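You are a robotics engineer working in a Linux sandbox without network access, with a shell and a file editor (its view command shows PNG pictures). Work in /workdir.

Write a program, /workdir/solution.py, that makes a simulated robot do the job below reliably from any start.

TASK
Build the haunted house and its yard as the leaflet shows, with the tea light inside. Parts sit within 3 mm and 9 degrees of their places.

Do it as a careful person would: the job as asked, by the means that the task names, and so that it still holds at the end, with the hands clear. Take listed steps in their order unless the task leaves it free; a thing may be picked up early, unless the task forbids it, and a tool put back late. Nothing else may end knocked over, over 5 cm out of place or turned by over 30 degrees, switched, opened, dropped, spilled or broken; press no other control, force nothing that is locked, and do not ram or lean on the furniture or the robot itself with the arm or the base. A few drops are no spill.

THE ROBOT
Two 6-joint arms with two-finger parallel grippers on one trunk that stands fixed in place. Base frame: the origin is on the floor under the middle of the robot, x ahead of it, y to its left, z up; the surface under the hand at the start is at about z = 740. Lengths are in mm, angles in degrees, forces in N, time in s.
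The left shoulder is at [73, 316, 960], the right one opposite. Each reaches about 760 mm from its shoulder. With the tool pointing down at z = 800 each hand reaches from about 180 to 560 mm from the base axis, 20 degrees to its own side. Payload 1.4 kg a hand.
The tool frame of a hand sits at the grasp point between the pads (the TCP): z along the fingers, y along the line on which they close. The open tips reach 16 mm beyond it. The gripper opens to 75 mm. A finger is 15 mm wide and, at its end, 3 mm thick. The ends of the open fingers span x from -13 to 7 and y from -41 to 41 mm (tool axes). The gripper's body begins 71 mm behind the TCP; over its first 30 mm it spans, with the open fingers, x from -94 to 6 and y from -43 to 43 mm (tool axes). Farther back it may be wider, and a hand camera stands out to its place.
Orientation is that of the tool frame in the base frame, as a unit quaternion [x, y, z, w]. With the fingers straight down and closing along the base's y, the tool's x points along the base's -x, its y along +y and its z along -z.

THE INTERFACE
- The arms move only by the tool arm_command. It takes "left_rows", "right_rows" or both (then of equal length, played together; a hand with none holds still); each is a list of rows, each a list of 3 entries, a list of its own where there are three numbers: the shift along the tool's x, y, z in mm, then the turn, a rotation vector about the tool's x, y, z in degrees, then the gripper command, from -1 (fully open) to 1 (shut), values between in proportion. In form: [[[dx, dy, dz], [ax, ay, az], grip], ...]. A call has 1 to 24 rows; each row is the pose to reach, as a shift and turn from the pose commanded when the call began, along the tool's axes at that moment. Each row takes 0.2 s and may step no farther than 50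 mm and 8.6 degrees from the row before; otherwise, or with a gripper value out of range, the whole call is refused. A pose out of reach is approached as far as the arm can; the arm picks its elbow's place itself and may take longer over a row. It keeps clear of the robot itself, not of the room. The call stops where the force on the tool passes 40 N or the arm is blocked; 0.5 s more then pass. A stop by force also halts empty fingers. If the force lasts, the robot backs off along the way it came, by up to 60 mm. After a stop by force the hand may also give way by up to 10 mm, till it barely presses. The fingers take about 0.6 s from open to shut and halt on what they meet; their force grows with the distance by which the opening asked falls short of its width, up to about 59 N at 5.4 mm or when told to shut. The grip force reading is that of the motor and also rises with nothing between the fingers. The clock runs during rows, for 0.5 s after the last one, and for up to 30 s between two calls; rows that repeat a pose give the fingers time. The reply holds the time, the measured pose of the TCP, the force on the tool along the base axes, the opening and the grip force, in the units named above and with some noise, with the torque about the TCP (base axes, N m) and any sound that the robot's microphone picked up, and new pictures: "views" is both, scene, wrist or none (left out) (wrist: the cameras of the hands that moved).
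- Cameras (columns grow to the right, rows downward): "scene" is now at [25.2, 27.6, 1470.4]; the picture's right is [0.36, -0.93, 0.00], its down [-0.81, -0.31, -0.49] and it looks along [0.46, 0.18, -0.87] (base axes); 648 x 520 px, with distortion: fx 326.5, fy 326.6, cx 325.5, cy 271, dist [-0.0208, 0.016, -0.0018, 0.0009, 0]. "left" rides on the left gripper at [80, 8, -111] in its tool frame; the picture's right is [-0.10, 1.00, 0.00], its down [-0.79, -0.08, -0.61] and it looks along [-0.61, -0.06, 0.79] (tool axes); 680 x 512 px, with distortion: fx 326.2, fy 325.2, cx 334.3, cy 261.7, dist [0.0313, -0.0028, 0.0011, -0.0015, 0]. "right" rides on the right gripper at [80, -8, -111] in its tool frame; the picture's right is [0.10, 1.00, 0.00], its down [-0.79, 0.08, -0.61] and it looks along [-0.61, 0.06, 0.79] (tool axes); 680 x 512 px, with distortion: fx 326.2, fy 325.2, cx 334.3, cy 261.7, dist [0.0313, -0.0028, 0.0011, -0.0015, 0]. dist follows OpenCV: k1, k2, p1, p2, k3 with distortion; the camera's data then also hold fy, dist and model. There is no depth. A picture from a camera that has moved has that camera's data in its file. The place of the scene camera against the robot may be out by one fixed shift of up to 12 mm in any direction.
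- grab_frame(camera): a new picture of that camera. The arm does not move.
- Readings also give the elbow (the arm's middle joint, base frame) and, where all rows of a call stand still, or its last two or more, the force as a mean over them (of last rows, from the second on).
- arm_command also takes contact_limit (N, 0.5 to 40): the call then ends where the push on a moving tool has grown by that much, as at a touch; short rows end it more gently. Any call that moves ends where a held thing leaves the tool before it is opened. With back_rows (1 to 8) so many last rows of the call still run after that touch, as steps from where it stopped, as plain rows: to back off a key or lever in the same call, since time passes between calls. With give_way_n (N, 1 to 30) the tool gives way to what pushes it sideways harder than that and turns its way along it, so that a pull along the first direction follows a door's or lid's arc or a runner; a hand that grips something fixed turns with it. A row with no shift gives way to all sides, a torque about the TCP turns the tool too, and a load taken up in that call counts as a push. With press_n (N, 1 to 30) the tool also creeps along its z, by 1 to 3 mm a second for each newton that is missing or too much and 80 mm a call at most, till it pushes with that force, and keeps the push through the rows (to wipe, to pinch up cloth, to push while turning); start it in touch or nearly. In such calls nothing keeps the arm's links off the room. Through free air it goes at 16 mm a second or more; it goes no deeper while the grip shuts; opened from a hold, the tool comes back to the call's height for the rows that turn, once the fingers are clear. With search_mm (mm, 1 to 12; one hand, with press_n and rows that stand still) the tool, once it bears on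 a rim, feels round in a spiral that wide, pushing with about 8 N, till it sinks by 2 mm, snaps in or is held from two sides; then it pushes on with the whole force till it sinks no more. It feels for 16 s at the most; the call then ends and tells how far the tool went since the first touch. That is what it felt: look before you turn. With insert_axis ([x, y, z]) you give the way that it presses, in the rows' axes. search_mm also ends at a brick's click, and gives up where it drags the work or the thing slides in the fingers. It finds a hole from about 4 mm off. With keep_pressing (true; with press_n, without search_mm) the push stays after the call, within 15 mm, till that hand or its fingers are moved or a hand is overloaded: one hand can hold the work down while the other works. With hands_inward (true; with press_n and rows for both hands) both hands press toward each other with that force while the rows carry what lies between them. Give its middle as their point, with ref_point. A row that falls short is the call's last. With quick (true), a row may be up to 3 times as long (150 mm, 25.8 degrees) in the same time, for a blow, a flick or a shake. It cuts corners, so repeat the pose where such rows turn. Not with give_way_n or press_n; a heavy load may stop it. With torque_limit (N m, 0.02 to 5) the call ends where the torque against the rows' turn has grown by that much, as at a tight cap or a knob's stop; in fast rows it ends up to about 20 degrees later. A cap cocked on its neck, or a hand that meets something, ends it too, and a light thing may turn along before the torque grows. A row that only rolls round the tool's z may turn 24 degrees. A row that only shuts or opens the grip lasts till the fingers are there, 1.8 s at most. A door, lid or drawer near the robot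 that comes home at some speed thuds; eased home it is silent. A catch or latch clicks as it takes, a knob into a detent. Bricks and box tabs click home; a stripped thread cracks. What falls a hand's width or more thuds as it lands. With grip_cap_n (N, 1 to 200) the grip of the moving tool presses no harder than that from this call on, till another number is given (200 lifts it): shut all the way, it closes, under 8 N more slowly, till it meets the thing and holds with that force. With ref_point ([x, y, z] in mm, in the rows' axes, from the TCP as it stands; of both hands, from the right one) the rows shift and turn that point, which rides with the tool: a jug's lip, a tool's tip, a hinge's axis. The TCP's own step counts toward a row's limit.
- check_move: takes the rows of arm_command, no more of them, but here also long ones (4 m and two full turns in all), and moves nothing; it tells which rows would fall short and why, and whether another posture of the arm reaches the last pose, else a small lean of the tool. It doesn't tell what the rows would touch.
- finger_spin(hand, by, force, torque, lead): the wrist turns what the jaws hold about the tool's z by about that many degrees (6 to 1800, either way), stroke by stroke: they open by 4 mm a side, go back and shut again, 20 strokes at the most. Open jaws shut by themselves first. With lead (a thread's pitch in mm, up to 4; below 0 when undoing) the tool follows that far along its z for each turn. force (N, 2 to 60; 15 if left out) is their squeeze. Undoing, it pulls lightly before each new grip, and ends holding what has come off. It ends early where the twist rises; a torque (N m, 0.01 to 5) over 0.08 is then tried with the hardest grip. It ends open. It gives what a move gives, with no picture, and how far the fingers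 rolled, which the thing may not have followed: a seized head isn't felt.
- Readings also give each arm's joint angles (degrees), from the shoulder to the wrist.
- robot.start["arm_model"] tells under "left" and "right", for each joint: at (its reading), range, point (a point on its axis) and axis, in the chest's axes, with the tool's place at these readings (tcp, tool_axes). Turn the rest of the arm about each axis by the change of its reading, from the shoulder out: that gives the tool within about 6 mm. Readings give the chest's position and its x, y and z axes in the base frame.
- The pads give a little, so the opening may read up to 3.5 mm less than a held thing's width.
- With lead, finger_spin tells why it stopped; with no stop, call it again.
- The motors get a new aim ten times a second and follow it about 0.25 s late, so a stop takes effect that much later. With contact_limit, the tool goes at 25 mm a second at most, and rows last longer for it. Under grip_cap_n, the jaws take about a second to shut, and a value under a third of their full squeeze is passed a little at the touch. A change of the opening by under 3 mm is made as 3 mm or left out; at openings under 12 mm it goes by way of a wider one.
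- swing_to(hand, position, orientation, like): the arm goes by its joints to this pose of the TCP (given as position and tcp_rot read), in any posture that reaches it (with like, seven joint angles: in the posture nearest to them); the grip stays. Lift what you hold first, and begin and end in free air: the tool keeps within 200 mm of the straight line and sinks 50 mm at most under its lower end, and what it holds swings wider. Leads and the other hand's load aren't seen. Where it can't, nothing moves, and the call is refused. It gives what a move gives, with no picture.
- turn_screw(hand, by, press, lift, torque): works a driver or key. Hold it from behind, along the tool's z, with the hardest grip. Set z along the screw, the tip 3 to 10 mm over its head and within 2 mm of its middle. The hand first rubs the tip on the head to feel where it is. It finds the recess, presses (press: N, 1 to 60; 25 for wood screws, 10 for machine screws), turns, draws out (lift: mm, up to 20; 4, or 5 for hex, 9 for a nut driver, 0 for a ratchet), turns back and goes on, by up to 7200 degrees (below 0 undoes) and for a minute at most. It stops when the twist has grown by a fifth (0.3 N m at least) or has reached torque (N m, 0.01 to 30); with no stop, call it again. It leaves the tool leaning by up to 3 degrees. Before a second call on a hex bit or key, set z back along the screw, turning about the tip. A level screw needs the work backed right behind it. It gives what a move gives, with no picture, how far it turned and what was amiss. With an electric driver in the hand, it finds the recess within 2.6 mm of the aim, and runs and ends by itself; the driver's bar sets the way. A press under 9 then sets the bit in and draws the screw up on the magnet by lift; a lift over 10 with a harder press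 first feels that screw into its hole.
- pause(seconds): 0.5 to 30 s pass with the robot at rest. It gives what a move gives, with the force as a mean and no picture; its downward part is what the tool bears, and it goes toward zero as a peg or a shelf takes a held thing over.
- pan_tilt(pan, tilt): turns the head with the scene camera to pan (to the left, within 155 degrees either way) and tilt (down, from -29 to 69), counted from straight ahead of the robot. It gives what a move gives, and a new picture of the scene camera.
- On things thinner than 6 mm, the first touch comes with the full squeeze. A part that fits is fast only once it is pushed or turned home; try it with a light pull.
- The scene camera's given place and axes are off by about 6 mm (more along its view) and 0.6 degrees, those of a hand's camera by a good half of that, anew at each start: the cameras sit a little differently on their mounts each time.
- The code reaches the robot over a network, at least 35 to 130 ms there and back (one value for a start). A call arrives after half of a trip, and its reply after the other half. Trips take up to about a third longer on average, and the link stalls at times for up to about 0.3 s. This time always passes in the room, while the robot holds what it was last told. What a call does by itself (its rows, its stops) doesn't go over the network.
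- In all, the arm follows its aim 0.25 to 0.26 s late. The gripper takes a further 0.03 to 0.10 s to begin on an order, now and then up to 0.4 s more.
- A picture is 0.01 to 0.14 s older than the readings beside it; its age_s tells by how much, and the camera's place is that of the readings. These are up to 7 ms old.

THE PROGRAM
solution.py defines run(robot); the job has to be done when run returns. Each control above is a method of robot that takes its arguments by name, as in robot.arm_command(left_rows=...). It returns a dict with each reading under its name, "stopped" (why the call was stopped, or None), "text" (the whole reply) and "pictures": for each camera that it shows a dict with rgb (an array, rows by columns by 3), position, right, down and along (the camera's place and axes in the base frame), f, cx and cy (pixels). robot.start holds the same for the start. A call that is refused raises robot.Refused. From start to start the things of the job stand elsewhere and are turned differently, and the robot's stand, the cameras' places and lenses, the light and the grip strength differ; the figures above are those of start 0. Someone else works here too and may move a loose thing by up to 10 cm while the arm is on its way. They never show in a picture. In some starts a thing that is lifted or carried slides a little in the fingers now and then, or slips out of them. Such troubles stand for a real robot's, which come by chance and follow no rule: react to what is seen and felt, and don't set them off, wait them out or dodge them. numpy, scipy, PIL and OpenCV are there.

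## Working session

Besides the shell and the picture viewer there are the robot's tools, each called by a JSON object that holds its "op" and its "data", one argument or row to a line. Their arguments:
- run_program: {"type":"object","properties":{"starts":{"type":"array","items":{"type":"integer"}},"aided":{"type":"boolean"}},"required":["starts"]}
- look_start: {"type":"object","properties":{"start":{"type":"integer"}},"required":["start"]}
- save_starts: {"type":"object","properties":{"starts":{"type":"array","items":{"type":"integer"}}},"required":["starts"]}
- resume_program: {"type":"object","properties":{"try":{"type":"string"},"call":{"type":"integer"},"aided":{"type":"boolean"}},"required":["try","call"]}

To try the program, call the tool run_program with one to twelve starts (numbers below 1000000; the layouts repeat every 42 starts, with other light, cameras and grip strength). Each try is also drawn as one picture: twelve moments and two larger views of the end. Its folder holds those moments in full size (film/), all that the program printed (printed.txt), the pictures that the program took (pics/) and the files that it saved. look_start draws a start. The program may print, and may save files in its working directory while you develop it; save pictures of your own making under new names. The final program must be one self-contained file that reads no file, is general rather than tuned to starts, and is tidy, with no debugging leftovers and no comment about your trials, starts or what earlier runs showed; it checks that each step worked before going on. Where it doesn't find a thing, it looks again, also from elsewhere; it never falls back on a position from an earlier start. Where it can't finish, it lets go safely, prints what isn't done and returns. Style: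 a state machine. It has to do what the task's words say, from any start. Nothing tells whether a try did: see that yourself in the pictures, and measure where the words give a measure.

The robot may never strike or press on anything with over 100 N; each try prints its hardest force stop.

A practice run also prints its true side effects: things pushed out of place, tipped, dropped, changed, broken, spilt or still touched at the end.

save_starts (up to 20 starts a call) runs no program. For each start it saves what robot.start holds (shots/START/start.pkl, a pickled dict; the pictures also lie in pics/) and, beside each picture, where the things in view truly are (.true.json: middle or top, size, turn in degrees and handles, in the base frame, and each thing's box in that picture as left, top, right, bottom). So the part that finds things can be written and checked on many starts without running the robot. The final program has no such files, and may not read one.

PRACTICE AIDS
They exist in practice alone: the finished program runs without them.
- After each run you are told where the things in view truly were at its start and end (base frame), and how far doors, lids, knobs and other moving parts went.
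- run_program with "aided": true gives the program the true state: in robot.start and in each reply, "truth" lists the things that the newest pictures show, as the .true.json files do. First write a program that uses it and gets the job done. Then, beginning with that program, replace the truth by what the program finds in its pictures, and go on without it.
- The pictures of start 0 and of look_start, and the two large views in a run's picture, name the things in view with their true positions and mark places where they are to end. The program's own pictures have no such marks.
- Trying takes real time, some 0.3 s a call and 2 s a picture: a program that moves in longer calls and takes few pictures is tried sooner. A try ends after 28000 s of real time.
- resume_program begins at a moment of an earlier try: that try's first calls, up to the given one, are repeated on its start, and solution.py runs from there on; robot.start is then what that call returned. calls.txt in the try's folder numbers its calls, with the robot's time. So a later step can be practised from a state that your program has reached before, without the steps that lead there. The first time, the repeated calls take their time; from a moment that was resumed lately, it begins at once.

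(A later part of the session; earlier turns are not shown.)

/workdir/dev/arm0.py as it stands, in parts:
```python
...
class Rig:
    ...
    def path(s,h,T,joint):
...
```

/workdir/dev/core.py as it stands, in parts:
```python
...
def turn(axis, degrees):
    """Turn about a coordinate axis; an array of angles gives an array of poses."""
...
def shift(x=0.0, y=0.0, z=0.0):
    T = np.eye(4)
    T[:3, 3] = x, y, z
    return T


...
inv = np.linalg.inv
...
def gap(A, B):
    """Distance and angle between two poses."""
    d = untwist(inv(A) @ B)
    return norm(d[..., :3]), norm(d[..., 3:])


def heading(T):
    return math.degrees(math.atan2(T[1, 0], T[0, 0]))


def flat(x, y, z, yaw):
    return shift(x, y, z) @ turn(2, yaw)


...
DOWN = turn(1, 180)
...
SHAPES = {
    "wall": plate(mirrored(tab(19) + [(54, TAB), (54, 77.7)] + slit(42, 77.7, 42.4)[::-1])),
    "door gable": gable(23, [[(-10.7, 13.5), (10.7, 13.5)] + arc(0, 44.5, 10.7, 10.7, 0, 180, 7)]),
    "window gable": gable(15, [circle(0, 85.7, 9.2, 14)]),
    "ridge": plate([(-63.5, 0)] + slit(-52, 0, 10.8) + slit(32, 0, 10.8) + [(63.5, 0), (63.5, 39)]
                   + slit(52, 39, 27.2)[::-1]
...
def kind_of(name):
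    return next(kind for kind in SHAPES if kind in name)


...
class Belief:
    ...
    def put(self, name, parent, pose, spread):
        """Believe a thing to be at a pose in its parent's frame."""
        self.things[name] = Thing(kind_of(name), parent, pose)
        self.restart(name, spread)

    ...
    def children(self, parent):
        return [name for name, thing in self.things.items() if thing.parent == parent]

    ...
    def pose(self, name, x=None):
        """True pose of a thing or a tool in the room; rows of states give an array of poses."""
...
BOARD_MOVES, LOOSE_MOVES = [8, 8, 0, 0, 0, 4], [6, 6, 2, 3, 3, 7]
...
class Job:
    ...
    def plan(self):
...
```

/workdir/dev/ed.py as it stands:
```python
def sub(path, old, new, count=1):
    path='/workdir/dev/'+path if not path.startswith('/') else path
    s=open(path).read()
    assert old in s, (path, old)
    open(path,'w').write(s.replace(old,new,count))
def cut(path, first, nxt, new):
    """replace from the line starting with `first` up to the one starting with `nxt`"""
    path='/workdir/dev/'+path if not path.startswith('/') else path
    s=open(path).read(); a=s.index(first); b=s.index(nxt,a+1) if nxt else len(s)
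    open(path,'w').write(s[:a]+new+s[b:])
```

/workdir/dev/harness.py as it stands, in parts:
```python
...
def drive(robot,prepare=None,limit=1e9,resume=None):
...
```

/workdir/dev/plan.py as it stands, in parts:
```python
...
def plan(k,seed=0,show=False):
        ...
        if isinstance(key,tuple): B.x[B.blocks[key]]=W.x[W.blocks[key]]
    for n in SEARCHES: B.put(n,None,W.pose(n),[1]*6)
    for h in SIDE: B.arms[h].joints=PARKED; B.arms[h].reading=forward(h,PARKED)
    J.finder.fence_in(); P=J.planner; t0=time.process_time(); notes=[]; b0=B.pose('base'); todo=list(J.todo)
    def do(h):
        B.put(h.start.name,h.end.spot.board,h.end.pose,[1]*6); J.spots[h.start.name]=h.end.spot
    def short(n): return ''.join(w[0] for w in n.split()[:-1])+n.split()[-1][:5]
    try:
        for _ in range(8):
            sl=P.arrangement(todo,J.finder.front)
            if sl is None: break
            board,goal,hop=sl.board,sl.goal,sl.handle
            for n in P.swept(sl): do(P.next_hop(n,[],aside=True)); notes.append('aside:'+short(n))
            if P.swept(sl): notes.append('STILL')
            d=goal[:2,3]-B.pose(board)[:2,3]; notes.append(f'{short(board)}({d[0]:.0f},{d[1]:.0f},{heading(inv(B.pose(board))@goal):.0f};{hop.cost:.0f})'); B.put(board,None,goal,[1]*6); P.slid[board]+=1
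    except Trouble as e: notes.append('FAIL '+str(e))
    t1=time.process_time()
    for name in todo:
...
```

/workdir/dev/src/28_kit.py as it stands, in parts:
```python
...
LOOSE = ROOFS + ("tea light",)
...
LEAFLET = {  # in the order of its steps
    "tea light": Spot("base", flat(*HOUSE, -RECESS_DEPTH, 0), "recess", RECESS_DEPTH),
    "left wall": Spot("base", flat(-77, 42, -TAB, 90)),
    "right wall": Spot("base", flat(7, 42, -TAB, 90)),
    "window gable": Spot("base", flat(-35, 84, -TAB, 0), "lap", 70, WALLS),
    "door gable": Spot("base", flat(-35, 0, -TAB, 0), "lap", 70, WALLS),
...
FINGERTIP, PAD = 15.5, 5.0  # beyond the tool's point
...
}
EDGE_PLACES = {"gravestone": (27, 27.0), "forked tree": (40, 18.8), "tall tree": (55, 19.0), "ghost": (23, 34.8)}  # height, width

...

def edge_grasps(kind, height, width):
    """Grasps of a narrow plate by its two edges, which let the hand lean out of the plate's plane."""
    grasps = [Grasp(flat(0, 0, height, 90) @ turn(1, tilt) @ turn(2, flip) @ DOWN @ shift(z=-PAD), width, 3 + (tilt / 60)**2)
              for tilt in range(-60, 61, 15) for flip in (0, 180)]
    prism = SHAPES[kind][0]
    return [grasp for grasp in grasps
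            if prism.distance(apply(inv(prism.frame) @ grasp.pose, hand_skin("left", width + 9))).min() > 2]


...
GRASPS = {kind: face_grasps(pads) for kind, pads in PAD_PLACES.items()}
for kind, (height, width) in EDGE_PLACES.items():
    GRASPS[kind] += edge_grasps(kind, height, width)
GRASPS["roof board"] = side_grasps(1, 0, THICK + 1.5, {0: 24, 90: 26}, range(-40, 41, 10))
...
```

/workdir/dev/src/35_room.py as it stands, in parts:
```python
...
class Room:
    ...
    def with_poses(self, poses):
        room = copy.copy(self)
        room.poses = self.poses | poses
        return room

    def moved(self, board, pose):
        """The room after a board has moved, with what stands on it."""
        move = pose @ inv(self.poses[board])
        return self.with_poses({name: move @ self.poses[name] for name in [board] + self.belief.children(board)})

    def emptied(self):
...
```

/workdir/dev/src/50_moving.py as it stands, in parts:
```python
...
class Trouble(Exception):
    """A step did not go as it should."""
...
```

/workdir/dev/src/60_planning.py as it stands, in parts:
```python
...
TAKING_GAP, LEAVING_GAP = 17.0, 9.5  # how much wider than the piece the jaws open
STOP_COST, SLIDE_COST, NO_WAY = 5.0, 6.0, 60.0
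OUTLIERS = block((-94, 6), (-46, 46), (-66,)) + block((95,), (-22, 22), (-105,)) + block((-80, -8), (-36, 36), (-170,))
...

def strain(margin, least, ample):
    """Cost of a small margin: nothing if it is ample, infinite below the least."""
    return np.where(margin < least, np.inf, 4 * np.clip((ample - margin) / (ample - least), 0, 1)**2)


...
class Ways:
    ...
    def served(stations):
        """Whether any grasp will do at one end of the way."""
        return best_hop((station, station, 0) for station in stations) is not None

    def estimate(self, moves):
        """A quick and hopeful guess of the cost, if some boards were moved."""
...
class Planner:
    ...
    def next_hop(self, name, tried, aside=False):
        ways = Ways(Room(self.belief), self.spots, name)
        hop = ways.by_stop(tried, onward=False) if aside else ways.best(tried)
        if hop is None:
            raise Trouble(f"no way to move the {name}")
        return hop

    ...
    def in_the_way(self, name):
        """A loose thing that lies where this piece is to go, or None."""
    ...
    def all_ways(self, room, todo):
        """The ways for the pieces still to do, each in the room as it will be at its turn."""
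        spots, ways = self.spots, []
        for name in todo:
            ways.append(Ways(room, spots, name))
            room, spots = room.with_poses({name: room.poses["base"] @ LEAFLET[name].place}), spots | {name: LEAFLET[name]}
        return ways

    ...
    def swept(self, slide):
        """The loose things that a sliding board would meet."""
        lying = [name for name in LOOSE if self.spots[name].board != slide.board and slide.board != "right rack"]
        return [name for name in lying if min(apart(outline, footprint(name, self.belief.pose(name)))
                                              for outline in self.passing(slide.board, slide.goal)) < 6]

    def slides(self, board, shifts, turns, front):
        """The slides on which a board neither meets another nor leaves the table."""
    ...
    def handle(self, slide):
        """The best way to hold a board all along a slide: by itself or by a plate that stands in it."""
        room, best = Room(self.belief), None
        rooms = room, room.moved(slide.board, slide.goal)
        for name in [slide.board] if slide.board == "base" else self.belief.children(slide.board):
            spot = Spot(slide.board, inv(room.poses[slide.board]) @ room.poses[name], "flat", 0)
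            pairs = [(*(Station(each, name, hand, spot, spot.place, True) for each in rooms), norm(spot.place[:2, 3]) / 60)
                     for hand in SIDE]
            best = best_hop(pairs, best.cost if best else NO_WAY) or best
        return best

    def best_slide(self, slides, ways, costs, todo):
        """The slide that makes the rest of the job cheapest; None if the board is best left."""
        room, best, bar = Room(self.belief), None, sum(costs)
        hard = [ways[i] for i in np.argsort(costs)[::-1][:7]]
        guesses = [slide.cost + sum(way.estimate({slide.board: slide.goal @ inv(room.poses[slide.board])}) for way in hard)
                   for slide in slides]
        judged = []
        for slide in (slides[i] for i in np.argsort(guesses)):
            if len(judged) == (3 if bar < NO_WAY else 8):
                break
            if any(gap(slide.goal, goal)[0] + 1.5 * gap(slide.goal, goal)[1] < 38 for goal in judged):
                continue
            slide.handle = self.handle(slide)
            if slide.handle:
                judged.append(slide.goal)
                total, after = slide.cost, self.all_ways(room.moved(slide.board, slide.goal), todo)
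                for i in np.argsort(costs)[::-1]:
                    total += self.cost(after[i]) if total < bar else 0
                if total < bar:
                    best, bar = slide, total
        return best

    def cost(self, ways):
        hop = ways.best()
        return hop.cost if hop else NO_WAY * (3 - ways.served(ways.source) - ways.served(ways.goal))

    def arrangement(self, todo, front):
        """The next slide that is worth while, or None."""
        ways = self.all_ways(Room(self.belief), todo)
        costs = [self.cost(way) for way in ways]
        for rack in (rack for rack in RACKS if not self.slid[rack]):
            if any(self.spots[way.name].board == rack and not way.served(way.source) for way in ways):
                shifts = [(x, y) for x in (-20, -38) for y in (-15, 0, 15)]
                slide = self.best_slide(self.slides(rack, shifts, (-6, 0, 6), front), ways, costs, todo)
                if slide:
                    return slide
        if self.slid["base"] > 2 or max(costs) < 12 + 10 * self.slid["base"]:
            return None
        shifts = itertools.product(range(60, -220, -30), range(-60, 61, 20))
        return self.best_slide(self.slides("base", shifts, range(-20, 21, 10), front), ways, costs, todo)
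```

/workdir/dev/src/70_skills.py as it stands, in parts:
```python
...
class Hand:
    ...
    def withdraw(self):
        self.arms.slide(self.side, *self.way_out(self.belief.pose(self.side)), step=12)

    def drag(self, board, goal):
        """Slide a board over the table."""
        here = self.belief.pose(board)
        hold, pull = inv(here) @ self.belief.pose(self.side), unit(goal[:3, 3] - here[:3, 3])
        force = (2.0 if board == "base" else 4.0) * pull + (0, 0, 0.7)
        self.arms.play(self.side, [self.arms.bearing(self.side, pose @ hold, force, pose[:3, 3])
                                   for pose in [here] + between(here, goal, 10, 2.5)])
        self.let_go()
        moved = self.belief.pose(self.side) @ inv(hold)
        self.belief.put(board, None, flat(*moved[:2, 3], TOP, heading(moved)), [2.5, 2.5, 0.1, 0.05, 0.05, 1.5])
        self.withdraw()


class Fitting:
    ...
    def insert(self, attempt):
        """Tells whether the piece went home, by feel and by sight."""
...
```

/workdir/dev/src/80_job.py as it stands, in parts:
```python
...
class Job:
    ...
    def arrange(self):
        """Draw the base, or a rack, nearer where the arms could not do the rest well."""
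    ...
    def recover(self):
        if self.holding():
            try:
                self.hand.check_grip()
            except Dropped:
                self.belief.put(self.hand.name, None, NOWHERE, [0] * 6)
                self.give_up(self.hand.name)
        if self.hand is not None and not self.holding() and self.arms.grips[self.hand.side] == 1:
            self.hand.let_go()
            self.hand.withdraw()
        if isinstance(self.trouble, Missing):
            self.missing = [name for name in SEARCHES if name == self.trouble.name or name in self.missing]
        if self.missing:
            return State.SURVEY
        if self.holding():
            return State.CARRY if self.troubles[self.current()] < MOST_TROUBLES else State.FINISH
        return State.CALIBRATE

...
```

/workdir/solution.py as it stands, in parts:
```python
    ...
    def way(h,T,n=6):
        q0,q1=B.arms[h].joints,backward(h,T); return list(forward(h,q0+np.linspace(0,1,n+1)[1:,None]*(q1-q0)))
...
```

```bash
cd /workdir/dev; cat > /tmp/e2.py <<'EOF'
import sys; sys.path.insert(0,'/workdir/dev')
from ed import *
sub('src/28_kit.py','''EDGE_PLACES = {"gravestone": (27, 27.0), "forked tree": (40, 18.8), "tall tree": (55, 19.0), "ghost": (23, 34.8)}  # height, width''',
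'''EDGE_PLACES = {  # x, z, width
    "gravestone": (0, 27, 27.0), "forked tree": (0, 40, 18.8), "tall tree": (0, 55, 19.0), "ghost": (0, 23, 34.8),
    "ridge": (-35, 59.8, 24.0), "pumpkin": (0, 25, 50.0)}''')
sub('src/28_kit.py','def edge_grasps(kind, height, width):','def edge_grasps(kind, x, z, width):')
sub('src/28_kit.py','flat(0, 0, height, 90) @ turn(1, tilt) @ turn(2, flip) @ DOWN @ shift(z=-PAD), width, 3 + (tilt / 60)**2)','flat(x, 0, z, 90) @ turn(1, tilt) @ turn(2, flip) @ DOWN @ shift(z=-PAD), width, 6 + (tilt / 60)**2)')
sub('src/28_kit.py','''for kind, (height, width) in EDGE_PLACES.items():
    GRASPS[kind] += edge_grasps(kind, height, width)''','''for kind, place in EDGE_PLACES.items():
    GRASPS[kind] += edge_grasps(kind, *place)''')
sub('src/35_room.py','''    def moved(self, board, pose):
        """The room after a board has moved, with what stands on it."""
        move = pose @ inv(self.poses[board])
        return self.with_poses({name: move @ self.poses[name] for name in [board] + self.belief.children(board)})
''','''    def lying_on(self, board):
        """The loose things that lie on a board."""
        size = SHAPES[kind_of(board)][0].box[1, :2]
        return [name for name in LOOSE if self.belief.things[name].parent is None
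                and (abs((inv(self.poses[board]) @ self.poses[name])[:2, 3]) < size).all()]

    def moved(self, board, pose):
        """The room after a board has moved, with what is on it."""
        move = pose @ inv(self.poses[board])
        return self.with_poses({name: move @ self.poses[name]
                                for name in [board, *self.belief.children(board), *self.lying_on(board)]})
''')
sub('src/70_skills.py','''        here = self.belief.pose(board)
        hold, pull''','''        here, riders = self.belief.pose(board), Room(self.belief).lying_on(board)
        hold, pull''')
sub('src/70_skills.py','''[2.5, 2.5, 0.1, 0.05, 0.05, 1.5])
        self.withdraw()''','''[2.5, 2.5, 0.1, 0.05, 0.05, 1.5])
        for name in riders:
            self.belief.put(name, None, self.belief.pose(board) @ inv(here) @ self.belief.pose(name), LOOSE_MOVES)
        self.withdraw()''')
sub('src/60_planning.py','''        if hop is None:
            raise Trouble(f"no way to move the {name}")''','''        if hop is None:
            raise NoWay(f"no way to move the {name}")''')
sub('src/60_planning.py','''def strain(''','''class NoWay(Trouble):
    """A piece cannot be moved as the boards now lie."""


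def strain(''')
sub('src/60_planning.py','''        for name in [slide.board] if slide.board == "base" else self.belief.children(slide.board):
''','''        handles = [name for name in self.belief.children(slide.board) if name not in LOOSE and not any(
            name in spot.mates and self.spots[other] is spot and kind_of(other) == "roof board" for other, spot in LEAFLET.items())]
        if slide.board == "base" and self.spots["tea light"] is not LEAFLET["tea light"]:
            handles = ["base"]
        for name in (name for name in handles if name == "base" or self.spots[name].joint == "slot"):
''')
cut('src/60_planning.py','        handles = [name for name in self.belief.children','        if slide.board == "base" and self.spots','''        handles = [name for name in self.belief.children(slide.board) if self.spots[name].joint == "slot"]
''')
sub('src/60_planning.py','for name in (name for name in handles if name == "base" or self.spots[name].joint == "slot"):','for name in handles:')
cut('src/60_planning.py','    def best_slide(','    def cost(','''    def best_slide(self, slides, ways, costs, todo):
        """The slide that makes the rest of the job cheapest, its next steps above all; None if the board is best left."""
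        weights = LATER ** np.arange(len(todo))
        room, best, bar, hardest = Room(self.belief), None, weights @ costs, np.argsort(-weights * costs)
        guesses = [slide.cost + sum(weights[i] * ways[i].estimate({slide.board: slide.goal @ inv(room.poses[slide.board])})
                                    for i in hardest[:7]) for slide in slides]
        judged = []
        for slide in (slides[i] for i in np.argsort(guesses)):
            if len(judged) == (3 if bar < 0.6 * NO_WAY else 8):
                break
            if any(gap(slide.goal, goal)[0] + 1.5 * gap(slide.goal, goal)[1] < 38 for goal in judged):
                continue
            slide.handle = self.handle(slide)
            if slide.handle:
                judged.append(slide.goal)
                total, after = slide.cost, self.all_ways(room.moved(slide.board, slide.goal), todo)
                for i in hardest:
                    total += weights[i] * self.cost(after[i]) if total < bar else 0
                if total < bar:
                    best, bar = slide, total
        return best

''')
sub('src/60_planning.py','STOP_COST, SLIDE_COST, NO_WAY = 5.0, 6.0, 60.0','STOP_COST, SLIDE_COST, NO_WAY = 5.0, 4.0, 60.0\nLATER = 0.93  # what a step\'s cost counts for, against the step before it')
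sub('src/60_planning.py','''            if any(self.spots[way.name].board == rack and not way.served(way.source) for way in ways):
                shifts = [(x, y) for x in (-20, -38) for y in (-15, 0, 15)]''','''            on_rack = self.belief.children(rack) + Room(self.belief).lying_on(rack)
            if any(way.name in on_rack and cost >= NO_WAY for way, cost in zip(ways, costs)):
                shifts = [(x, y) for x in (-40, -22, 22, 40) for y in (-15, 0, 15)]''')
sub('src/60_planning.py','self.slid["base"] > 2 or','self.slid["base"] > 3 or')
sub('src/80_job.py','''        if isinstance(self.trouble, Missing):''','''        if isinstance(self.trouble, NoWay):
            self.arranged, self.slide = False, None
        if isinstance(self.trouble, Missing):''')
cut('plan.py','    try:\n        for _ in range(8):','    print(f','''    def arrange(todo):
        for _ in range(8):
            sl=P.arrangement(todo,J.finder.front)
            if sl is None: break
            board,goal,hop=sl.board,sl.goal,sl.handle
            for _ in range(3):
                for n in P.swept(sl): do(P.next_hop(n,[],aside=True)); notes.append('aside:'+short(n))
            d=goal[:2,3]-B.pose(board)[:2,3]; notes.append(f'{short(board)}({d[0]:.0f},{d[1]:.0f},{heading(inv(B.pose(board))@goal):.0f};{short(hop.start.name)}{hop.cost:.0f})')
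            for n in Room(B).lying_on(board): B.put(n,None,goal@inv(B.pose(board))@B.pose(n),[1]*6)
            B.put(board,None,goal,[1]*6); P.slid[board]+=1
    try: arrange(todo)
    except Trouble as e: notes.append('FAIL '+str(e))
    t1=time.process_time()
    for j,name in enumerate(todo):
        again=False
        for i in range(5):
            try:
                o=P.in_the_way(name); h=P.next_hop(o or name,[],aside=bool(o)); do(h)
            except Trouble as e:
                if again: notes.append('FAIL:'+short(name)); break
                again=True; notes.append('|')
                try: arrange(todo[j:])
                except Trouble as e: notes.append('FAIL '+str(e))
                continue
            if h.end.spot is LEAFLET[name]:
                if 4<h.start.grasps[h.index].width and name not in LOOSE: notes.append('E:'+short(name))
                if h.cost>6: notes.append(f'{short(name)}={h.cost:.0f}')
                break
            notes.append(('aside:'+short(o)) if o else f'stop:{short(name)}{h.cost:.0f}')
        else: notes.append('FAIL:loop')
''')
EOF
python3 /tmp/e2.py && ./build.sh && python3 -c "
from load import *
print({k:len(v) for k,v in GRASPS.items()})" && (timeout 500 python3 plan.py 1 2 14 > /tmp/p1.txt 2>&1 & timeout 500 python3 plan.py 17 22 29 21 > /tmp/p2.txt 2>&1; wait; cat /tmp/p1.txt /tmp/p2.txt)
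```

```text
{'wall': 30, 'door gable': 60, 'window gable': 60, 'ridge': 78, 'bat': 60, 'forked tree': 96, 'tall tree': 64, 'fence': 30, 'ghost': 94, 'pumpkin': 78, 'gravestone': 78, 'roof board': 36, 'tea light': 60, 'base': 28}
 1 base 390,17,-93 front 162 cpu 10+3 lrack(40,0,6;ftree1) stop:ftree6 stop:pumpk5
 2 base 486,149,-90 front 263 cpu 45+8 lrack(22,-15,6;ftree1) base(-90,-20,0;base2) | FAIL:rrboard stop:pumpk5 stop:ghost6
14 base 586,-40,-89 front 369 cpu 29+21 lrack(-40,-15,6;ftree1) rrack(-40,15,-6;rgrave1) | FAIL:tlight | FAIL:wgable stop:dgable15 | FAIL:lrboard stop:rrboard10 | FAIL:bat | FAIL:ftree stop:ttree7 stop:ghost6
17 base 447,68,-87 front 220 cpu 2+2 E:ridge ridge=6 stop:ftree5 stop:pumpk5
22 base 535,162,-92 front 337 cpu 34+2 lrack(-40,0,-0;ttree1) rrack(-40,15,-0;rgrave1) aside:rrboard base(-90,0,-0;base6) E:ridge ridge=8 stop:pumpk5 stop:ghost5
29 base 491,109,-95 front 279 cpu 26+13 base(-90,0,0;base3) | FAIL:rrboard stop:pumpk5 stop:ghost6
21 base 455,167,-89 front 240 cpu 3+2 E:ridge ridge=6 stop:pumpk5
```

```bash
cd /workdir; cat > solution.py <<'EOF'
import sys; sys.path.insert(0,'/workdir/dev')
from harness import *
def prepare(J):
    J.todo=J.todo[:9]
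def run(robot):
    core.MOST_FITTINGS=4; core.MOST_TROUBLES=3
    drive(robot, prepare, 600)
EOF
cd dev; cp core.py /tmp/core_018.py; nohup sh -c "python3 plan.py 5 11 18 23 24 25 27 31 0 3 4 6 7 8 9 10 12 13 15 16 19 20 26 28 30 32 33 34 35 36 37 38 39 40 41" > ../tmp/plan.txt 2>&1 &
```

```text
(no output)
```

{"op": "run_program", "data": {
  "starts": [0,4,6,12,13,15,17,34,35,39],
  "aided": true
}}

```text
start 0: the program ran to its end; ended at 488 s after 268 calls; force stops 0; side effects: none; picture: runs/018_start0/film.png
truly, at the start (base frame, mm): yard base middle [504.0, 149.0, 746.0], turned -89.0 degrees; side wall middle [386.0, 512.0, 783.0], turned -90.0 degrees; side wall middle [385.0, 376.0, 783.0], turned -90.0 degrees; window gable middle [545.0, 375.0, 805.0], turned -90.0 degrees; door gable middle [546.0, 511.0, 805.0], turned -90.0 degrees; chimney ridge middle [321.0, 499.0, 775.0], turned -90.0 degrees; bat cutout middle [320.0, 364.0, 765.0], turned -90.0 degrees; forked tree middle [461.0, 503.0, 800.0], turned -90.0 degrees; tall tree middle [460.0, 383.0, 805.0], turned -90.0 degrees; gravestone cutout middle [465.0, -10.0, 768.0], turned -90.0 degrees; gravestone cutout middle [465.0, -145.0, 768.0], turned -90.0 degrees; ghost cutout middle [465.0, -80.0, 777.0], turned -90.0 degrees; yard pumpkin middle [465.0, -213.0, 770.0], turned -90.0 degrees; picket fence middle [535.0, -55.0, 767.0], turned -90.0 degrees; picket fence middle [535.0, -175.0, 767.0], turned -90.0 degrees; roof board middle [310.0, -12.0, 763.0], turned 175.0 degrees
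truly, at the end (base frame, mm): yard base middle [416.0, 167.0, 746.0], turned -88.0 degrees; side wall middle [456.0, 246.0, 783.0], turned -178.0 degrees; side wall middle [463.0, 173.0, 770.0], turned 9.0 degrees; window gable middle [545.0, 375.0, 805.0], turned -90.0 degrees; door gable middle [546.0, 511.0, 805.0], turned -90.0 degrees; chimney ridge middle [321.0, 499.0, 775.0], turned -90.0 degrees; bat cutout middle [320.0, 364.0, 765.0], turned -90.0 degrees; forked tree middle [461.0, 503.0, 800.0], turned -90.0 degrees; tall tree middle [460.0, 383.0, 805.0], turned -90.0 degrees; gravestone cutout middle [465.0, -10.0, 768.0], turned -90.0 degrees; gravestone cutout middle [465.0, -145.0, 768.0], turned -90.0 degrees; ghost cutout middle [465.0, -80.0, 777.0], turned -90.0 degrees; yard pumpkin middle [465.0, -213.0, 770.0], turned -90.0 degrees; picket fence middle [535.0, -55.0, 767.0], turned -90.0 degrees; picket fence middle [535.0, -175.0, 767.0], turned -90.0 degrees; roof board middle [310.0, -12.0, 763.0], turned 175.0 degrees
104 pick: the tea light is not where it was
326 fit: the right wall does not go in
403 fit: the right wall does not go in
477 fit: the right wall does not go in
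488 Not done: right wall, window gable, door gable, ridge, left roof board, right roof board, bat

start 4: the program ran to its end; ended at 666 s after 392 calls; force stops 0; side effects: none; picture: runs/018_start4/film.png
truly, at the start (base frame, mm): yard base middle [425.0, 60.0, 746.0], turned -90.0 degrees; side wall middle [318.0, 399.0, 783.0], turned -88.0 degrees; side wall middle [322.0, 263.0, 783.0], turned -88.0 degrees; window gable middle [481.0, 268.0, 805.0], turned -88.0 degrees; door gable middle [478.0, 404.0, 805.0], turned -88.0 degrees; chimney ridge middle [253.0, 384.0, 775.0], turned -88.0 degrees; bat cutout middle [257.0, 249.0, 765.0], turned -88.0 degrees; forked tree middle [393.0, 393.0, 800.0], turned -88.0 degrees; tall tree middle [396.0, 273.0, 805.0], turned -88.0 degrees; gravestone cutout middle [395.0, -101.0, 768.0], turned -87.0 degrees; gravestone cutout middle [402.0, -236.0, 768.0], turned -87.0 degrees; ghost cutout middle [399.0, -171.0, 777.0], turned -87.0 degrees; yard pumpkin middle [406.0, -304.0, 770.0], turned -87.0 degrees; picket fence middle [467.0, -143.0, 767.0], turned -87.0 degrees; picket fence middle [474.0, -262.0, 767.0], turned -87.0 degrees; roof board middle [242.0, -114.0, 763.0], turned -56.0 degrees
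truly, at the end (base frame, mm): yard base middle [425.0, 69.0, 746.0], turned -89.0 degrees; side wall middle [465.0, 147.0, 783.0], turned 1.0 degrees; side wall middle [467.0, 63.0, 783.0], turned 1.0 degrees; window gable middle [508.0, 105.0, 806.0], turned -89.0 degrees; door gable middle [424.0, 104.0, 806.0], turned -89.0 degrees; chimney ridge middle [457.0, 105.0, 875.0], turned 1.0 degrees; bat cutout middle [257.0, 249.0, 765.0], turned -88.0 degrees; forked tree middle [393.0, 393.0, 800.0], turned -88.0 degrees; tall tree middle [396.0, 273.0, 805.0], turned -88.0 degrees; gravestone cutout middle [395.0, -101.0, 768.0], turned -87.0 degrees; gravestone cutout middle [402.0, -236.0, 768.0], turned -87.0 degrees; ghost cutout middle [399.0, -171.0, 777.0], turned -87.0 degrees; yard pumpkin middle [406.0, -304.0, 770.0], turned -87.0 degrees; picket fence middle [467.0, -143.0, 767.0], turned -87.0 degrees; picket fence middle [474.0, -262.0, 767.0], turned -87.0 degrees; roof board middle [466.0, 64.0, 848.0], turned -89.0 degrees
508 fit: the right roof board does not go in
591 fit: the right roof board does not go in
666 Not done: bat

start 6: the program ran to its end; ended at 376 s after 222 calls; force stops 0; side effects: none; picture: runs/018_start6/film.png
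truly, at the start (base frame, mm): yard base middle [425.0, 60.0, 746.0], turned -90.0 degrees; side wall middle [319.0, 404.0, 783.0], turned -86.0 degrees; side wall middle [329.0, 269.0, 783.0], turned -86.0 degrees; window gable middle [488.0, 280.0, 805.0], turned -86.0 degrees; door gable middle [478.0, 416.0, 805.0], turned -86.0 degrees; chimney ridge middle [255.0, 386.0, 775.0], turned -86.0 degrees; bat cutout middle [265.0, 252.0, 765.0], turned -86.0 degrees; forked tree middle [394.0, 402.0, 800.0], turned -86.0 degrees; tall tree middle [403.0, 282.0, 805.0], turned -86.0 degrees; gravestone cutout middle [415.0, -110.0, 768.0], turned -90.0 degrees; gravestone cutout middle [415.0, -245.0, 768.0], turned -90.0 degrees; ghost cutout middle [415.0, -180.0, 777.0], turned -90.0 degrees; yard pumpkin middle [415.0, -313.0, 770.0], turned -90.0 degrees; picket fence middle [485.0, -155.0, 767.0], turned -90.0 degrees; picket fence middle [485.0, -275.0, 767.0], turned -90.0 degrees; roof board middle [353.0, -87.0, 763.0], turned -169.0 degrees
truly, at the end (base frame, mm): yard base middle [424.0, 60.0, 746.0], turned -90.0 degrees; side wall middle [466.0, 138.0, 783.0], turned 0.0 degrees; side wall middle [466.0, 61.0, 789.0], turned 0.0 degrees; window gable middle [488.0, 280.0, 805.0], turned -86.0 degrees; door gable middle [478.0, 416.0, 805.0], turned -86.0 degrees; chimney ridge middle [255.0, 386.0, 775.0], turned -86.0 degrees; bat cutout middle [265.0, 252.0, 765.0], turned -86.0 degrees; forked tree middle [394.0, 402.0, 800.0], turned -86.0 degrees; tall tree middle [403.0, 282.0, 805.0], turned -86.0 degrees; gravestone cutout middle [415.0, -110.0, 768.0], turned -90.0 degrees; gravestone cutout middle [415.0, -245.0, 768.0], turned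 -90.0 degrees; ghost cutout middle [415.0, -180.0, 777.0], turned -90.0 degrees; yard pumpkin middle [415.0, -313.0, 770.0], turned -90.0 degrees; picket fence middle [485.0, -155.0, 767.0], turned -90.0 degrees; picket fence middle [485.0, -275.0, 767.0], turned -90.0 degrees; roof board middle [353.0, -87.0, 763.0], turned -169.0 degrees
258 fit: the right wall does not go in
309 fit: the right wall does not go in
365 fit: the right wall does not go in
376 Not done: right wall, window gable, door gable, ridge, left roof board, right roof board, bat

start 12: the program ran to its end; ended at 338 s after 193 calls; force stops 0; side effects: none; picture: runs/018_start12/film.png
truly, at the start (base frame, mm): yard base middle [392.0, 64.0, 746.0], turned -95.0 degrees; side wall middle [380.0, 403.0, 783.0], turned -90.0 degrees; side wall middle [380.0, 267.0, 783.0], turned -90.0 degrees; window gable middle [540.0, 267.0, 805.0], turned -90.0 degrees; door gable middle [540.0, 403.0, 805.0], turned -90.0 degrees; chimney ridge middle [315.0, 389.0, 775.0], turned -90.0 degrees; bat cutout middle [315.0, 255.0, 765.0], turned -90.0 degrees; forked tree middle [455.0, 395.0, 800.0], turned -90.0 degrees; tall tree middle [455.0, 275.0, 805.0], turned -90.0 degrees; gravestone cutout middle [465.0, -110.0, 768.0], turned -90.0 degrees; gravestone cutout middle [465.0, -245.0, 768.0], turned -90.0 degrees; ghost cutout middle [465.0, -180.0, 777.0], turned -90.0 degrees; yard pumpkin middle [465.0, -313.0, 770.0], turned -90.0 degrees; picket fence middle [535.0, -155.0, 767.0], turned -90.0 degrees; picket fence middle [535.0, -275.0, 767.0], turned -90.0 degrees; roof board middle [311.0, -90.0, 763.0], turned -41.0 degrees
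truly, at the end (base frame, mm): yard base middle [391.0, 61.0, 746.0], turned -96.0 degrees; side wall middle [380.0, 403.0, 783.0], turned -90.0 degrees; side wall middle [380.0, 267.0, 783.0], turned -90.0 degrees; window gable middle [540.0, 267.0, 805.0], turned -90.0 degrees; door gable middle [540.0, 403.0, 805.0], turned -90.0 degrees; chimney ridge middle [315.0, 389.0, 775.0], turned -90.0 degrees; bat cutout middle [315.0, 255.0, 765.0], turned -90.0 degrees; forked tree middle [455.0, 395.0, 800.0], turned -90.0 degrees; tall tree middle [455.0, 275.0, 805.0], turned -90.0 degrees; gravestone cutout middle [465.0, -110.0, 768.0], turned -90.0 degrees; gravestone cutout middle [465.0, -245.0, 768.0], turned -90.0 degrees; ghost cutout middle [465.0, -180.0, 777.0], turned -90.0 degrees; yard pumpkin middle [465.0, -313.0, 770.0], turned -90.0 degrees; picket fence middle [535.0, -155.0, 767.0], turned -90.0 degrees; picket fence middle [535.0, -275.0, 767.0], turned -90.0 degrees; roof board middle [311.0, -90.0, 763.0], turned -41.0 degrees
168 fit: the tea light does not go in
246 fit: the tea light does not go in
324 fit: the tea light does not go in
338 Not done: tea light, left wall, right wall, window gable, door gable, ridge, left roof board, right roof board, bat

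start 13: the program ran to its end; ended at 144 s after 67 calls; force stops 0; side effects: none; picture: runs/018_start13/film.png
truly, at the start (base frame, mm): yard base middle [383.0, 63.0, 746.0], turned -87.0 degrees; side wall middle [314.0, 413.0, 783.0], turned -93.0 degrees; side wall middle [308.0, 278.0, 783.0], turned -93.0 degrees; window gable middle [468.0, 270.0, 805.0], turned -93.0 degrees; door gable middle [474.0, 406.0, 805.0], turned -93.0 degrees; chimney ridge middle [249.0, 403.0, 775.0], turned -93.0 degrees; bat cutout middle [242.0, 269.0, 765.0], turned -93.0 degrees; forked tree middle [389.0, 402.0, 800.0], turned -93.0 degrees; tall tree middle [383.0, 282.0, 805.0], turned -93.0 degrees; gravestone cutout middle [408.0, -109.0, 768.0], turned -91.0 degrees; gravestone cutout middle [405.0, -244.0, 768.0], turned -91.0 degrees; ghost cutout middle [406.0, -179.0, 777.0], turned -91.0 degrees; yard pumpkin middle [403.0, -312.0, 770.0], turned -91.0 degrees; picket fence middle [477.0, -156.0, 767.0], turned -91.0 degrees; picket fence middle [474.0, -276.0, 767.0], turned -91.0 degrees; roof board middle [307.0, -137.0, 763.0], turned -91.0 degrees
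truly, at the end (base frame, mm): yard base middle [387.0, 59.0, 746.0], turned -88.0 degrees; side wall middle [314.0, 413.0, 783.0], turned -93.0 degrees; side wall middle [308.0, 278.0, 783.0], turned -93.0 degrees; window gable middle [468.0, 270.0, 805.0], turned -93.0 degrees; door gable middle [474.0, 406.0, 805.0], turned -93.0 degrees; chimney ridge middle [249.0, 403.0, 775.0], turned -93.0 degrees; bat cutout middle [242.0, 269.0, 765.0], turned -93.0 degrees; forked tree middle [389.0, 402.0, 800.0], turned -93.0 degrees; tall tree middle [383.0, 282.0, 805.0], turned -93.0 degrees; gravestone cutout middle [408.0, -109.0, 768.0], turned -91.0 degrees; gravestone cutout middle [405.0, -244.0, 768.0], turned -91.0 degrees; ghost cutout middle [406.0, -179.0, 777.0], turned -91.0 degrees; yard pumpkin middle [403.0, -312.0, 770.0], turned -91.0 degrees; picket fence middle [477.0, -156.0, 767.0], turned -91.0 degrees; picket fence middle [474.0, -276.0, 767.0], turned -91.0 degrees; roof board middle [307.0, -137.0, 763.0], turned -91.0 degrees
96 fit: a pose is out of the right arm's reach
112 fit: a pose is out of the right arm's reach
134 fit: a pose is out of the right arm's reach
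144 Not done: tea light, left wall, right wall, window gable, door gable, ridge, left roof board, right roof board, bat

start 15: the program ran to its end; ended at 679 s after 392 calls; force stops 0; side effects: none; picture: runs/018_start15/film.png
truly, at the start (base frame, mm): yard base middle [389.0, 52.0, 746.0], turned -88.0 degrees; side wall middle [382.0, 417.0, 783.0], turned -93.0 degrees; side wall middle [375.0, 282.0, 783.0], turned -93.0 degrees; window gable middle [535.0, 274.0, 805.0], turned -93.0 degrees; door gable middle [542.0, 409.0, 805.0], turned -93.0 degrees; chimney ridge middle [316.0, 407.0, 775.0], turned -93.0 degrees; bat cutout middle [309.0, 273.0, 765.0], turned -93.0 degrees; forked tree middle [456.0, 406.0, 800.0], turned -93.0 degrees; tall tree middle [450.0, 286.0, 805.0], turned -93.0 degrees; gravestone cutout middle [463.0, -115.0, 768.0], turned -90.0 degrees; gravestone cutout middle [463.0, -250.0, 768.0], turned -90.0 degrees; ghost cutout middle [463.0, -185.0, 777.0], turned -90.0 degrees; yard pumpkin middle [463.0, -318.0, 770.0], turned -90.0 degrees; picket fence middle [533.0, -160.0, 767.0], turned -90.0 degrees; picket fence middle [533.0, -280.0, 767.0], turned -90.0 degrees; roof board middle [377.0, -90.0, 763.0], turned -165.0 degrees
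truly, at the end (base frame, mm): yard base middle [382.0, 31.0, 746.0], turned -88.0 degrees; side wall middle [422.0, 109.0, 783.0], turned 2.0 degrees; side wall middle [424.0, 25.0, 783.0], turned 2.0 degrees; window gable middle [465.0, 68.0, 806.0], turned -88.0 degrees; door gable middle [381.0, 66.0, 806.0], turned -88.0 degrees; chimney ridge middle [413.0, 66.0, 875.0], turned 2.0 degrees; bat cutout middle [309.0, 273.0, 765.0], turned -93.0 degrees; forked tree middle [456.0, 406.0, 800.0], turned -93.0 degrees; tall tree middle [450.0, 286.0, 805.0], turned -93.0 degrees; gravestone cutout middle [463.0, -115.0, 768.0], turned -90.0 degrees; gravestone cutout middle [463.0, -250.0, 768.0], turned -90.0 degrees; ghost cutout middle [463.0, -185.0, 777.0], turned -90.0 degrees; yard pumpkin middle [463.0, -318.0, 770.0], turned -90.0 degrees; picket fence middle [533.0, -160.0, 767.0], turned -90.0 degrees; picket fence middle [533.0, -280.0, 767.0], turned -90.0 degrees; roof board middle [377.0, -89.0, 763.0], turned -165.0 degrees
262 fit: the right wall does not go in
586 fit: the left roof board does not go in
670 fit: the left roof board does not go in
679 Not done: left roof board, right roof board, bat

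start 17: the program ran to its end; ended at 698 s after 412 calls; force stops 0; side effects: none; picture: runs/018_start17/film.png
truly, at the start (base frame, mm): yard base middle [447.0, 68.0, 746.0], turned -87.0 degrees; side wall middle [313.0, 413.0, 783.0], turned -91.0 degrees; side wall middle [311.0, 277.0, 783.0], turned -91.0 degrees; window gable middle [471.0, 275.0, 805.0], turned -91.0 degrees; door gable middle [473.0, 411.0, 805.0], turned -91.0 degrees; chimney ridge middle [248.0, 401.0, 775.0], turned -91.0 degrees; bat cutout middle [246.0, 266.0, 765.0], turned -91.0 degrees; forked tree middle [388.0, 404.0, 800.0], turned -91.0 degrees; tall tree middle [386.0, 284.0, 805.0], turned -91.0 degrees; gravestone cutout middle [398.0, -105.0, 768.0], turned -89.0 degrees; gravestone cutout middle [400.0, -240.0, 768.0], turned -89.0 degrees; ghost cutout middle [399.0, -175.0, 777.0], turned -89.0 degrees; yard pumpkin middle [401.0, -308.0, 770.0], turned -89.0 degrees; picket fence middle [468.0, -149.0, 767.0], turned -89.0 degrees; picket fence middle [471.0, -269.0, 767.0], turned -89.0 degrees; roof board middle [298.0, -137.0, 763.0], turned -89.0 degrees
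truly, at the end (base frame, mm): yard base middle [450.0, 50.0, 746.0], turned -89.0 degrees; side wall middle [491.0, 128.0, 783.0], turned -179.0 degrees; side wall middle [493.0, 44.0, 783.0], turned 1.0 degrees; window gable middle [534.0, 87.0, 806.0], turned -89.0 degrees; door gable middle [450.0, 86.0, 806.0], turned -89.0 degrees; chimney ridge middle [482.0, 86.0, 875.0], turned 1.0 degrees; bat cutout middle [246.0, 266.0, 765.0], turned -91.0 degrees; forked tree middle [388.0, 404.0, 800.0], turned -91.0 degrees; tall tree middle [386.0, 284.0, 805.0], turned -91.0 degrees; gravestone cutout middle [398.0, -105.0, 768.0], turned -89.0 degrees; gravestone cutout middle [400.0, -240.0, 768.0], turned -89.0 degrees; ghost cutout middle [399.0, -175.0, 777.0], turned -89.0 degrees; yard pumpkin middle [401.0, -308.0, 770.0], turned -89.0 degrees; picket fence middle [468.0, -150.0, 767.0], turned -89.0 degrees; picket fence middle [471.0, -269.0, 767.0], turned -89.0 degrees; roof board middle [492.0, 127.0, 848.0], turned 91.0 degrees
217 fit: the right wall does not go in
514 fit: the left roof board does not go in
687 fit: the right roof board does not go in
698 Not done: right roof board, bat

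start 34: the program ran to its end; ended at 688 s after 424 calls; force stops 0; side effects: none; picture: runs/018_start34/film.png
truly, at the start (base frame, mm): yard base middle [471.0, 51.0, 746.0], turned -92.0 degrees; side wall middle [382.0, 400.0, 783.0], turned -86.0 degrees; side wall middle [391.0, 264.0, 783.0], turned -86.0 degrees; window gable middle [551.0, 275.0, 805.0], turned -86.0 degrees; door gable middle [542.0, 411.0, 805.0], turned -86.0 degrees; chimney ridge middle [318.0, 382.0, 775.0], turned -86.0 degrees; bat cutout middle [327.0, 248.0, 765.0], turned -86.0 degrees; forked tree middle [457.0, 397.0, 800.0], turned -86.0 degrees; tall tree middle [466.0, 277.0, 805.0], turned -86.0 degrees; gravestone cutout middle [442.0, -108.0, 768.0], turned -90.0 degrees; gravestone cutout middle [442.0, -243.0, 768.0], turned -90.0 degrees; ghost cutout middle [442.0, -178.0, 777.0], turned -90.0 degrees; yard pumpkin middle [442.0, -311.0, 770.0], turned -90.0 degrees; picket fence middle [512.0, -153.0, 767.0], turned -90.0 degrees; picket fence middle [512.0, -273.0, 767.0], turned -90.0 degrees; roof board middle [342.0, -138.0, 763.0], turned -90.0 degrees
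truly, at the end (base frame, mm): yard base middle [467.0, 35.0, 746.0], turned -93.0 degrees; side wall middle [512.0, 110.0, 783.0], turned -3.0 degrees; side wall middle [508.0, 26.0, 783.0], turned -3.0 degrees; window gable middle [552.0, 66.0, 806.0], turned -93.0 degrees; door gable middle [468.0, 70.0, 806.0], turned 87.0 degrees; chimney ridge middle [501.0, 68.0, 875.0], turned -2.0 degrees; bat cutout middle [327.0, 248.0, 765.0], turned -86.0 degrees; forked tree middle [457.0, 397.0, 800.0], turned -86.0 degrees; tall tree middle [465.0, 277.0, 805.0], turned -86.0 degrees; gravestone cutout middle [442.0, -108.0, 768.0], turned -90.0 degrees; gravestone cutout middle [442.0, -243.0, 768.0], turned -90.0 degrees; ghost cutout middle [442.0, -178.0, 777.0], turned -90.0 degrees; yard pumpkin middle [442.0, -311.0, 770.0], turned -90.0 degrees; picket fence middle [512.0, -153.0, 767.0], turned -90.0 degrees; picket fence middle [512.0, -273.0, 767.0], turned -90.0 degrees; roof board middle [497.0, 190.0, 750.0], turned -92.0 degrees
173 fit: the left wall does not go in
267 fit: the right wall does not go in
323 fit: the right wall does not go in
677 fit: the left roof board does not go in
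688 Not done: left roof board, right roof board, bat

start 35: the program ran to its end; ended at 112 s after 53 calls; force stops 0; side effects: none; picture: runs/018_start35/film.png
truly, at the start (base frame, mm): yard base middle [410.0, 11.0, 746.0], turned -81.0 degrees; side wall middle [314.0, 365.0, 783.0], turned -90.0 degrees; side wall middle [314.0, 229.0, 783.0], turned -90.0 degrees; window gable middle [474.0, 229.0, 805.0], turned -90.0 degrees; door gable middle [474.0, 365.0, 805.0], turned -90.0 degrees; chimney ridge middle [249.0, 352.0, 775.0], turned -90.0 degrees; bat cutout middle [249.0, 217.0, 765.0], turned -90.0 degrees; forked tree middle [389.0, 357.0, 800.0], turned -90.0 degrees; tall tree middle [389.0, 237.0, 805.0], turned -90.0 degrees; gravestone cutout middle [427.0, -174.0, 768.0], turned -91.0 degrees; gravestone cutout middle [425.0, -309.0, 768.0], turned -91.0 degrees; ghost cutout middle [426.0, -244.0, 777.0], turned -91.0 degrees; yard pumpkin middle [424.0, -377.0, 770.0], turned -91.0 degrees; picket fence middle [496.0, -220.0, 767.0], turned -91.0 degrees; picket fence middle [495.0, -340.0, 767.0], turned -91.0 degrees; roof board middle [326.0, -203.0, 763.0], turned -91.0 degrees
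truly, at the end (base frame, mm): yard base middle [410.0, 10.0, 746.0], turned -81.0 degrees; side wall middle [314.0, 365.0, 783.0], turned -90.0 degrees; side wall middle [314.0, 229.0, 783.0], turned -90.0 degrees; window gable middle [474.0, 229.0, 805.0], turned -90.0 degrees; door gable middle [474.0, 365.0, 805.0], turned -90.0 degrees; chimney ridge middle [249.0, 352.0, 775.0], turned -90.0 degrees; bat cutout middle [249.0, 217.0, 765.0], turned -90.0 degrees; forked tree middle [389.0, 357.0, 800.0], turned -90.0 degrees; tall tree middle [389.0, 237.0, 805.0], turned -90.0 degrees; gravestone cutout middle [427.0, -174.0, 768.0], turned -91.0 degrees; gravestone cutout middle [425.0, -309.0, 768.0], turned -91.0 degrees; ghost cutout middle [426.0, -244.0, 777.0], turned -91.0 degrees; yard pumpkin middle [424.0, -377.0, 770.0], turned -91.0 degrees; picket fence middle [496.0, -220.0, 767.0], turned -91.0 degrees; picket fence middle [495.0, -340.0, 767.0], turned -91.0 degrees; roof board middle [326.0, -203.0, 763.0], turned -91.0 degrees
99 fit: a pose is out of the right arm's reach
99 carry: a pose is out of the right arm's reach
99 carry: a pose is out of the right arm's reach
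112 Not done: tea light, left wall, right wall, window gable, door gable, ridge, left roof board, right roof board, bat

start 39: the program ran to its end; ended at 662 s after 371 calls; force stops 0; side effects: none; picture: runs/018_start39/film.png
truly, at the start (base frame, mm): yard base middle [458.0, 12.0, 746.0], turned -89.0 degrees; side wall middle [363.0, 344.0, 783.0], turned -91.0 degrees; side wall middle [362.0, 208.0, 783.0], turned -91.0 degrees; window gable middle [522.0, 207.0, 805.0], turned -91.0 degrees; door gable middle [523.0, 343.0, 805.0], turned -91.0 degrees; chimney ridge middle [298.0, 332.0, 775.0], turned -91.0 degrees; bat cutout middle [297.0, 197.0, 765.0], turned -91.0 degrees; forked tree middle [438.0, 336.0, 800.0], turned -91.0 degrees; tall tree middle [437.0, 216.0, 805.0], turned -91.0 degrees; gravestone cutout middle [471.0, -160.0, 768.0], turned -96.0 degrees; gravestone cutout middle [457.0, -294.0, 768.0], turned -96.0 degrees; ghost cutout middle [464.0, -230.0, 777.0], turned -96.0 degrees; yard pumpkin middle [450.0, -362.0, 770.0], turned -96.0 degrees; picket fence middle [536.0, -212.0, 767.0], turned -96.0 degrees; picket fence middle [524.0, -331.0, 767.0], turned -96.0 degrees; roof board middle [314.0, -151.0, 763.0], turned -138.0 degrees
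truly, at the end (base frame, mm): yard base middle [450.0, -8.0, 746.0], turned -90.0 degrees; side wall middle [492.0, 69.0, 783.0], turned 0.0 degrees; side wall middle [492.0, -15.0, 783.0], turned 0.0 degrees; window gable middle [534.0, 27.0, 806.0], turned -90.0 degrees; door gable middle [450.0, 27.0, 806.0], turned -90.0 degrees; chimney ridge middle [482.0, 27.0, 875.0], turned 0.0 degrees; bat cutout middle [297.0, 197.0, 765.0], turned -91.0 degrees; forked tree middle [438.0, 336.0, 800.0], turned -91.0 degrees; tall tree middle [437.0, 216.0, 805.0], turned -91.0 degrees; gravestone cutout middle [471.0, -160.0, 768.0], turned -96.0 degrees; gravestone cutout middle [457.0, -294.0, 768.0], turned -96.0 degrees; ghost cutout middle [464.0, -230.0, 777.0], turned -96.0 degrees; yard pumpkin middle [450.0, -362.0, 770.0], turned -96.0 degrees; picket fence middle [536.0, -212.0, 767.0], turned -96.0 degrees; picket fence middle [524.0, -331.0, 767.0], turned -96.0 degrees; roof board middle [314.0, -151.0, 763.0], turned -138.0 degrees
191 fit: the left wall does not go in
346 fit: the right wall does not go in
651 fit: the left roof board does not go in
662 Not done: left roof board, right roof board, bat
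```

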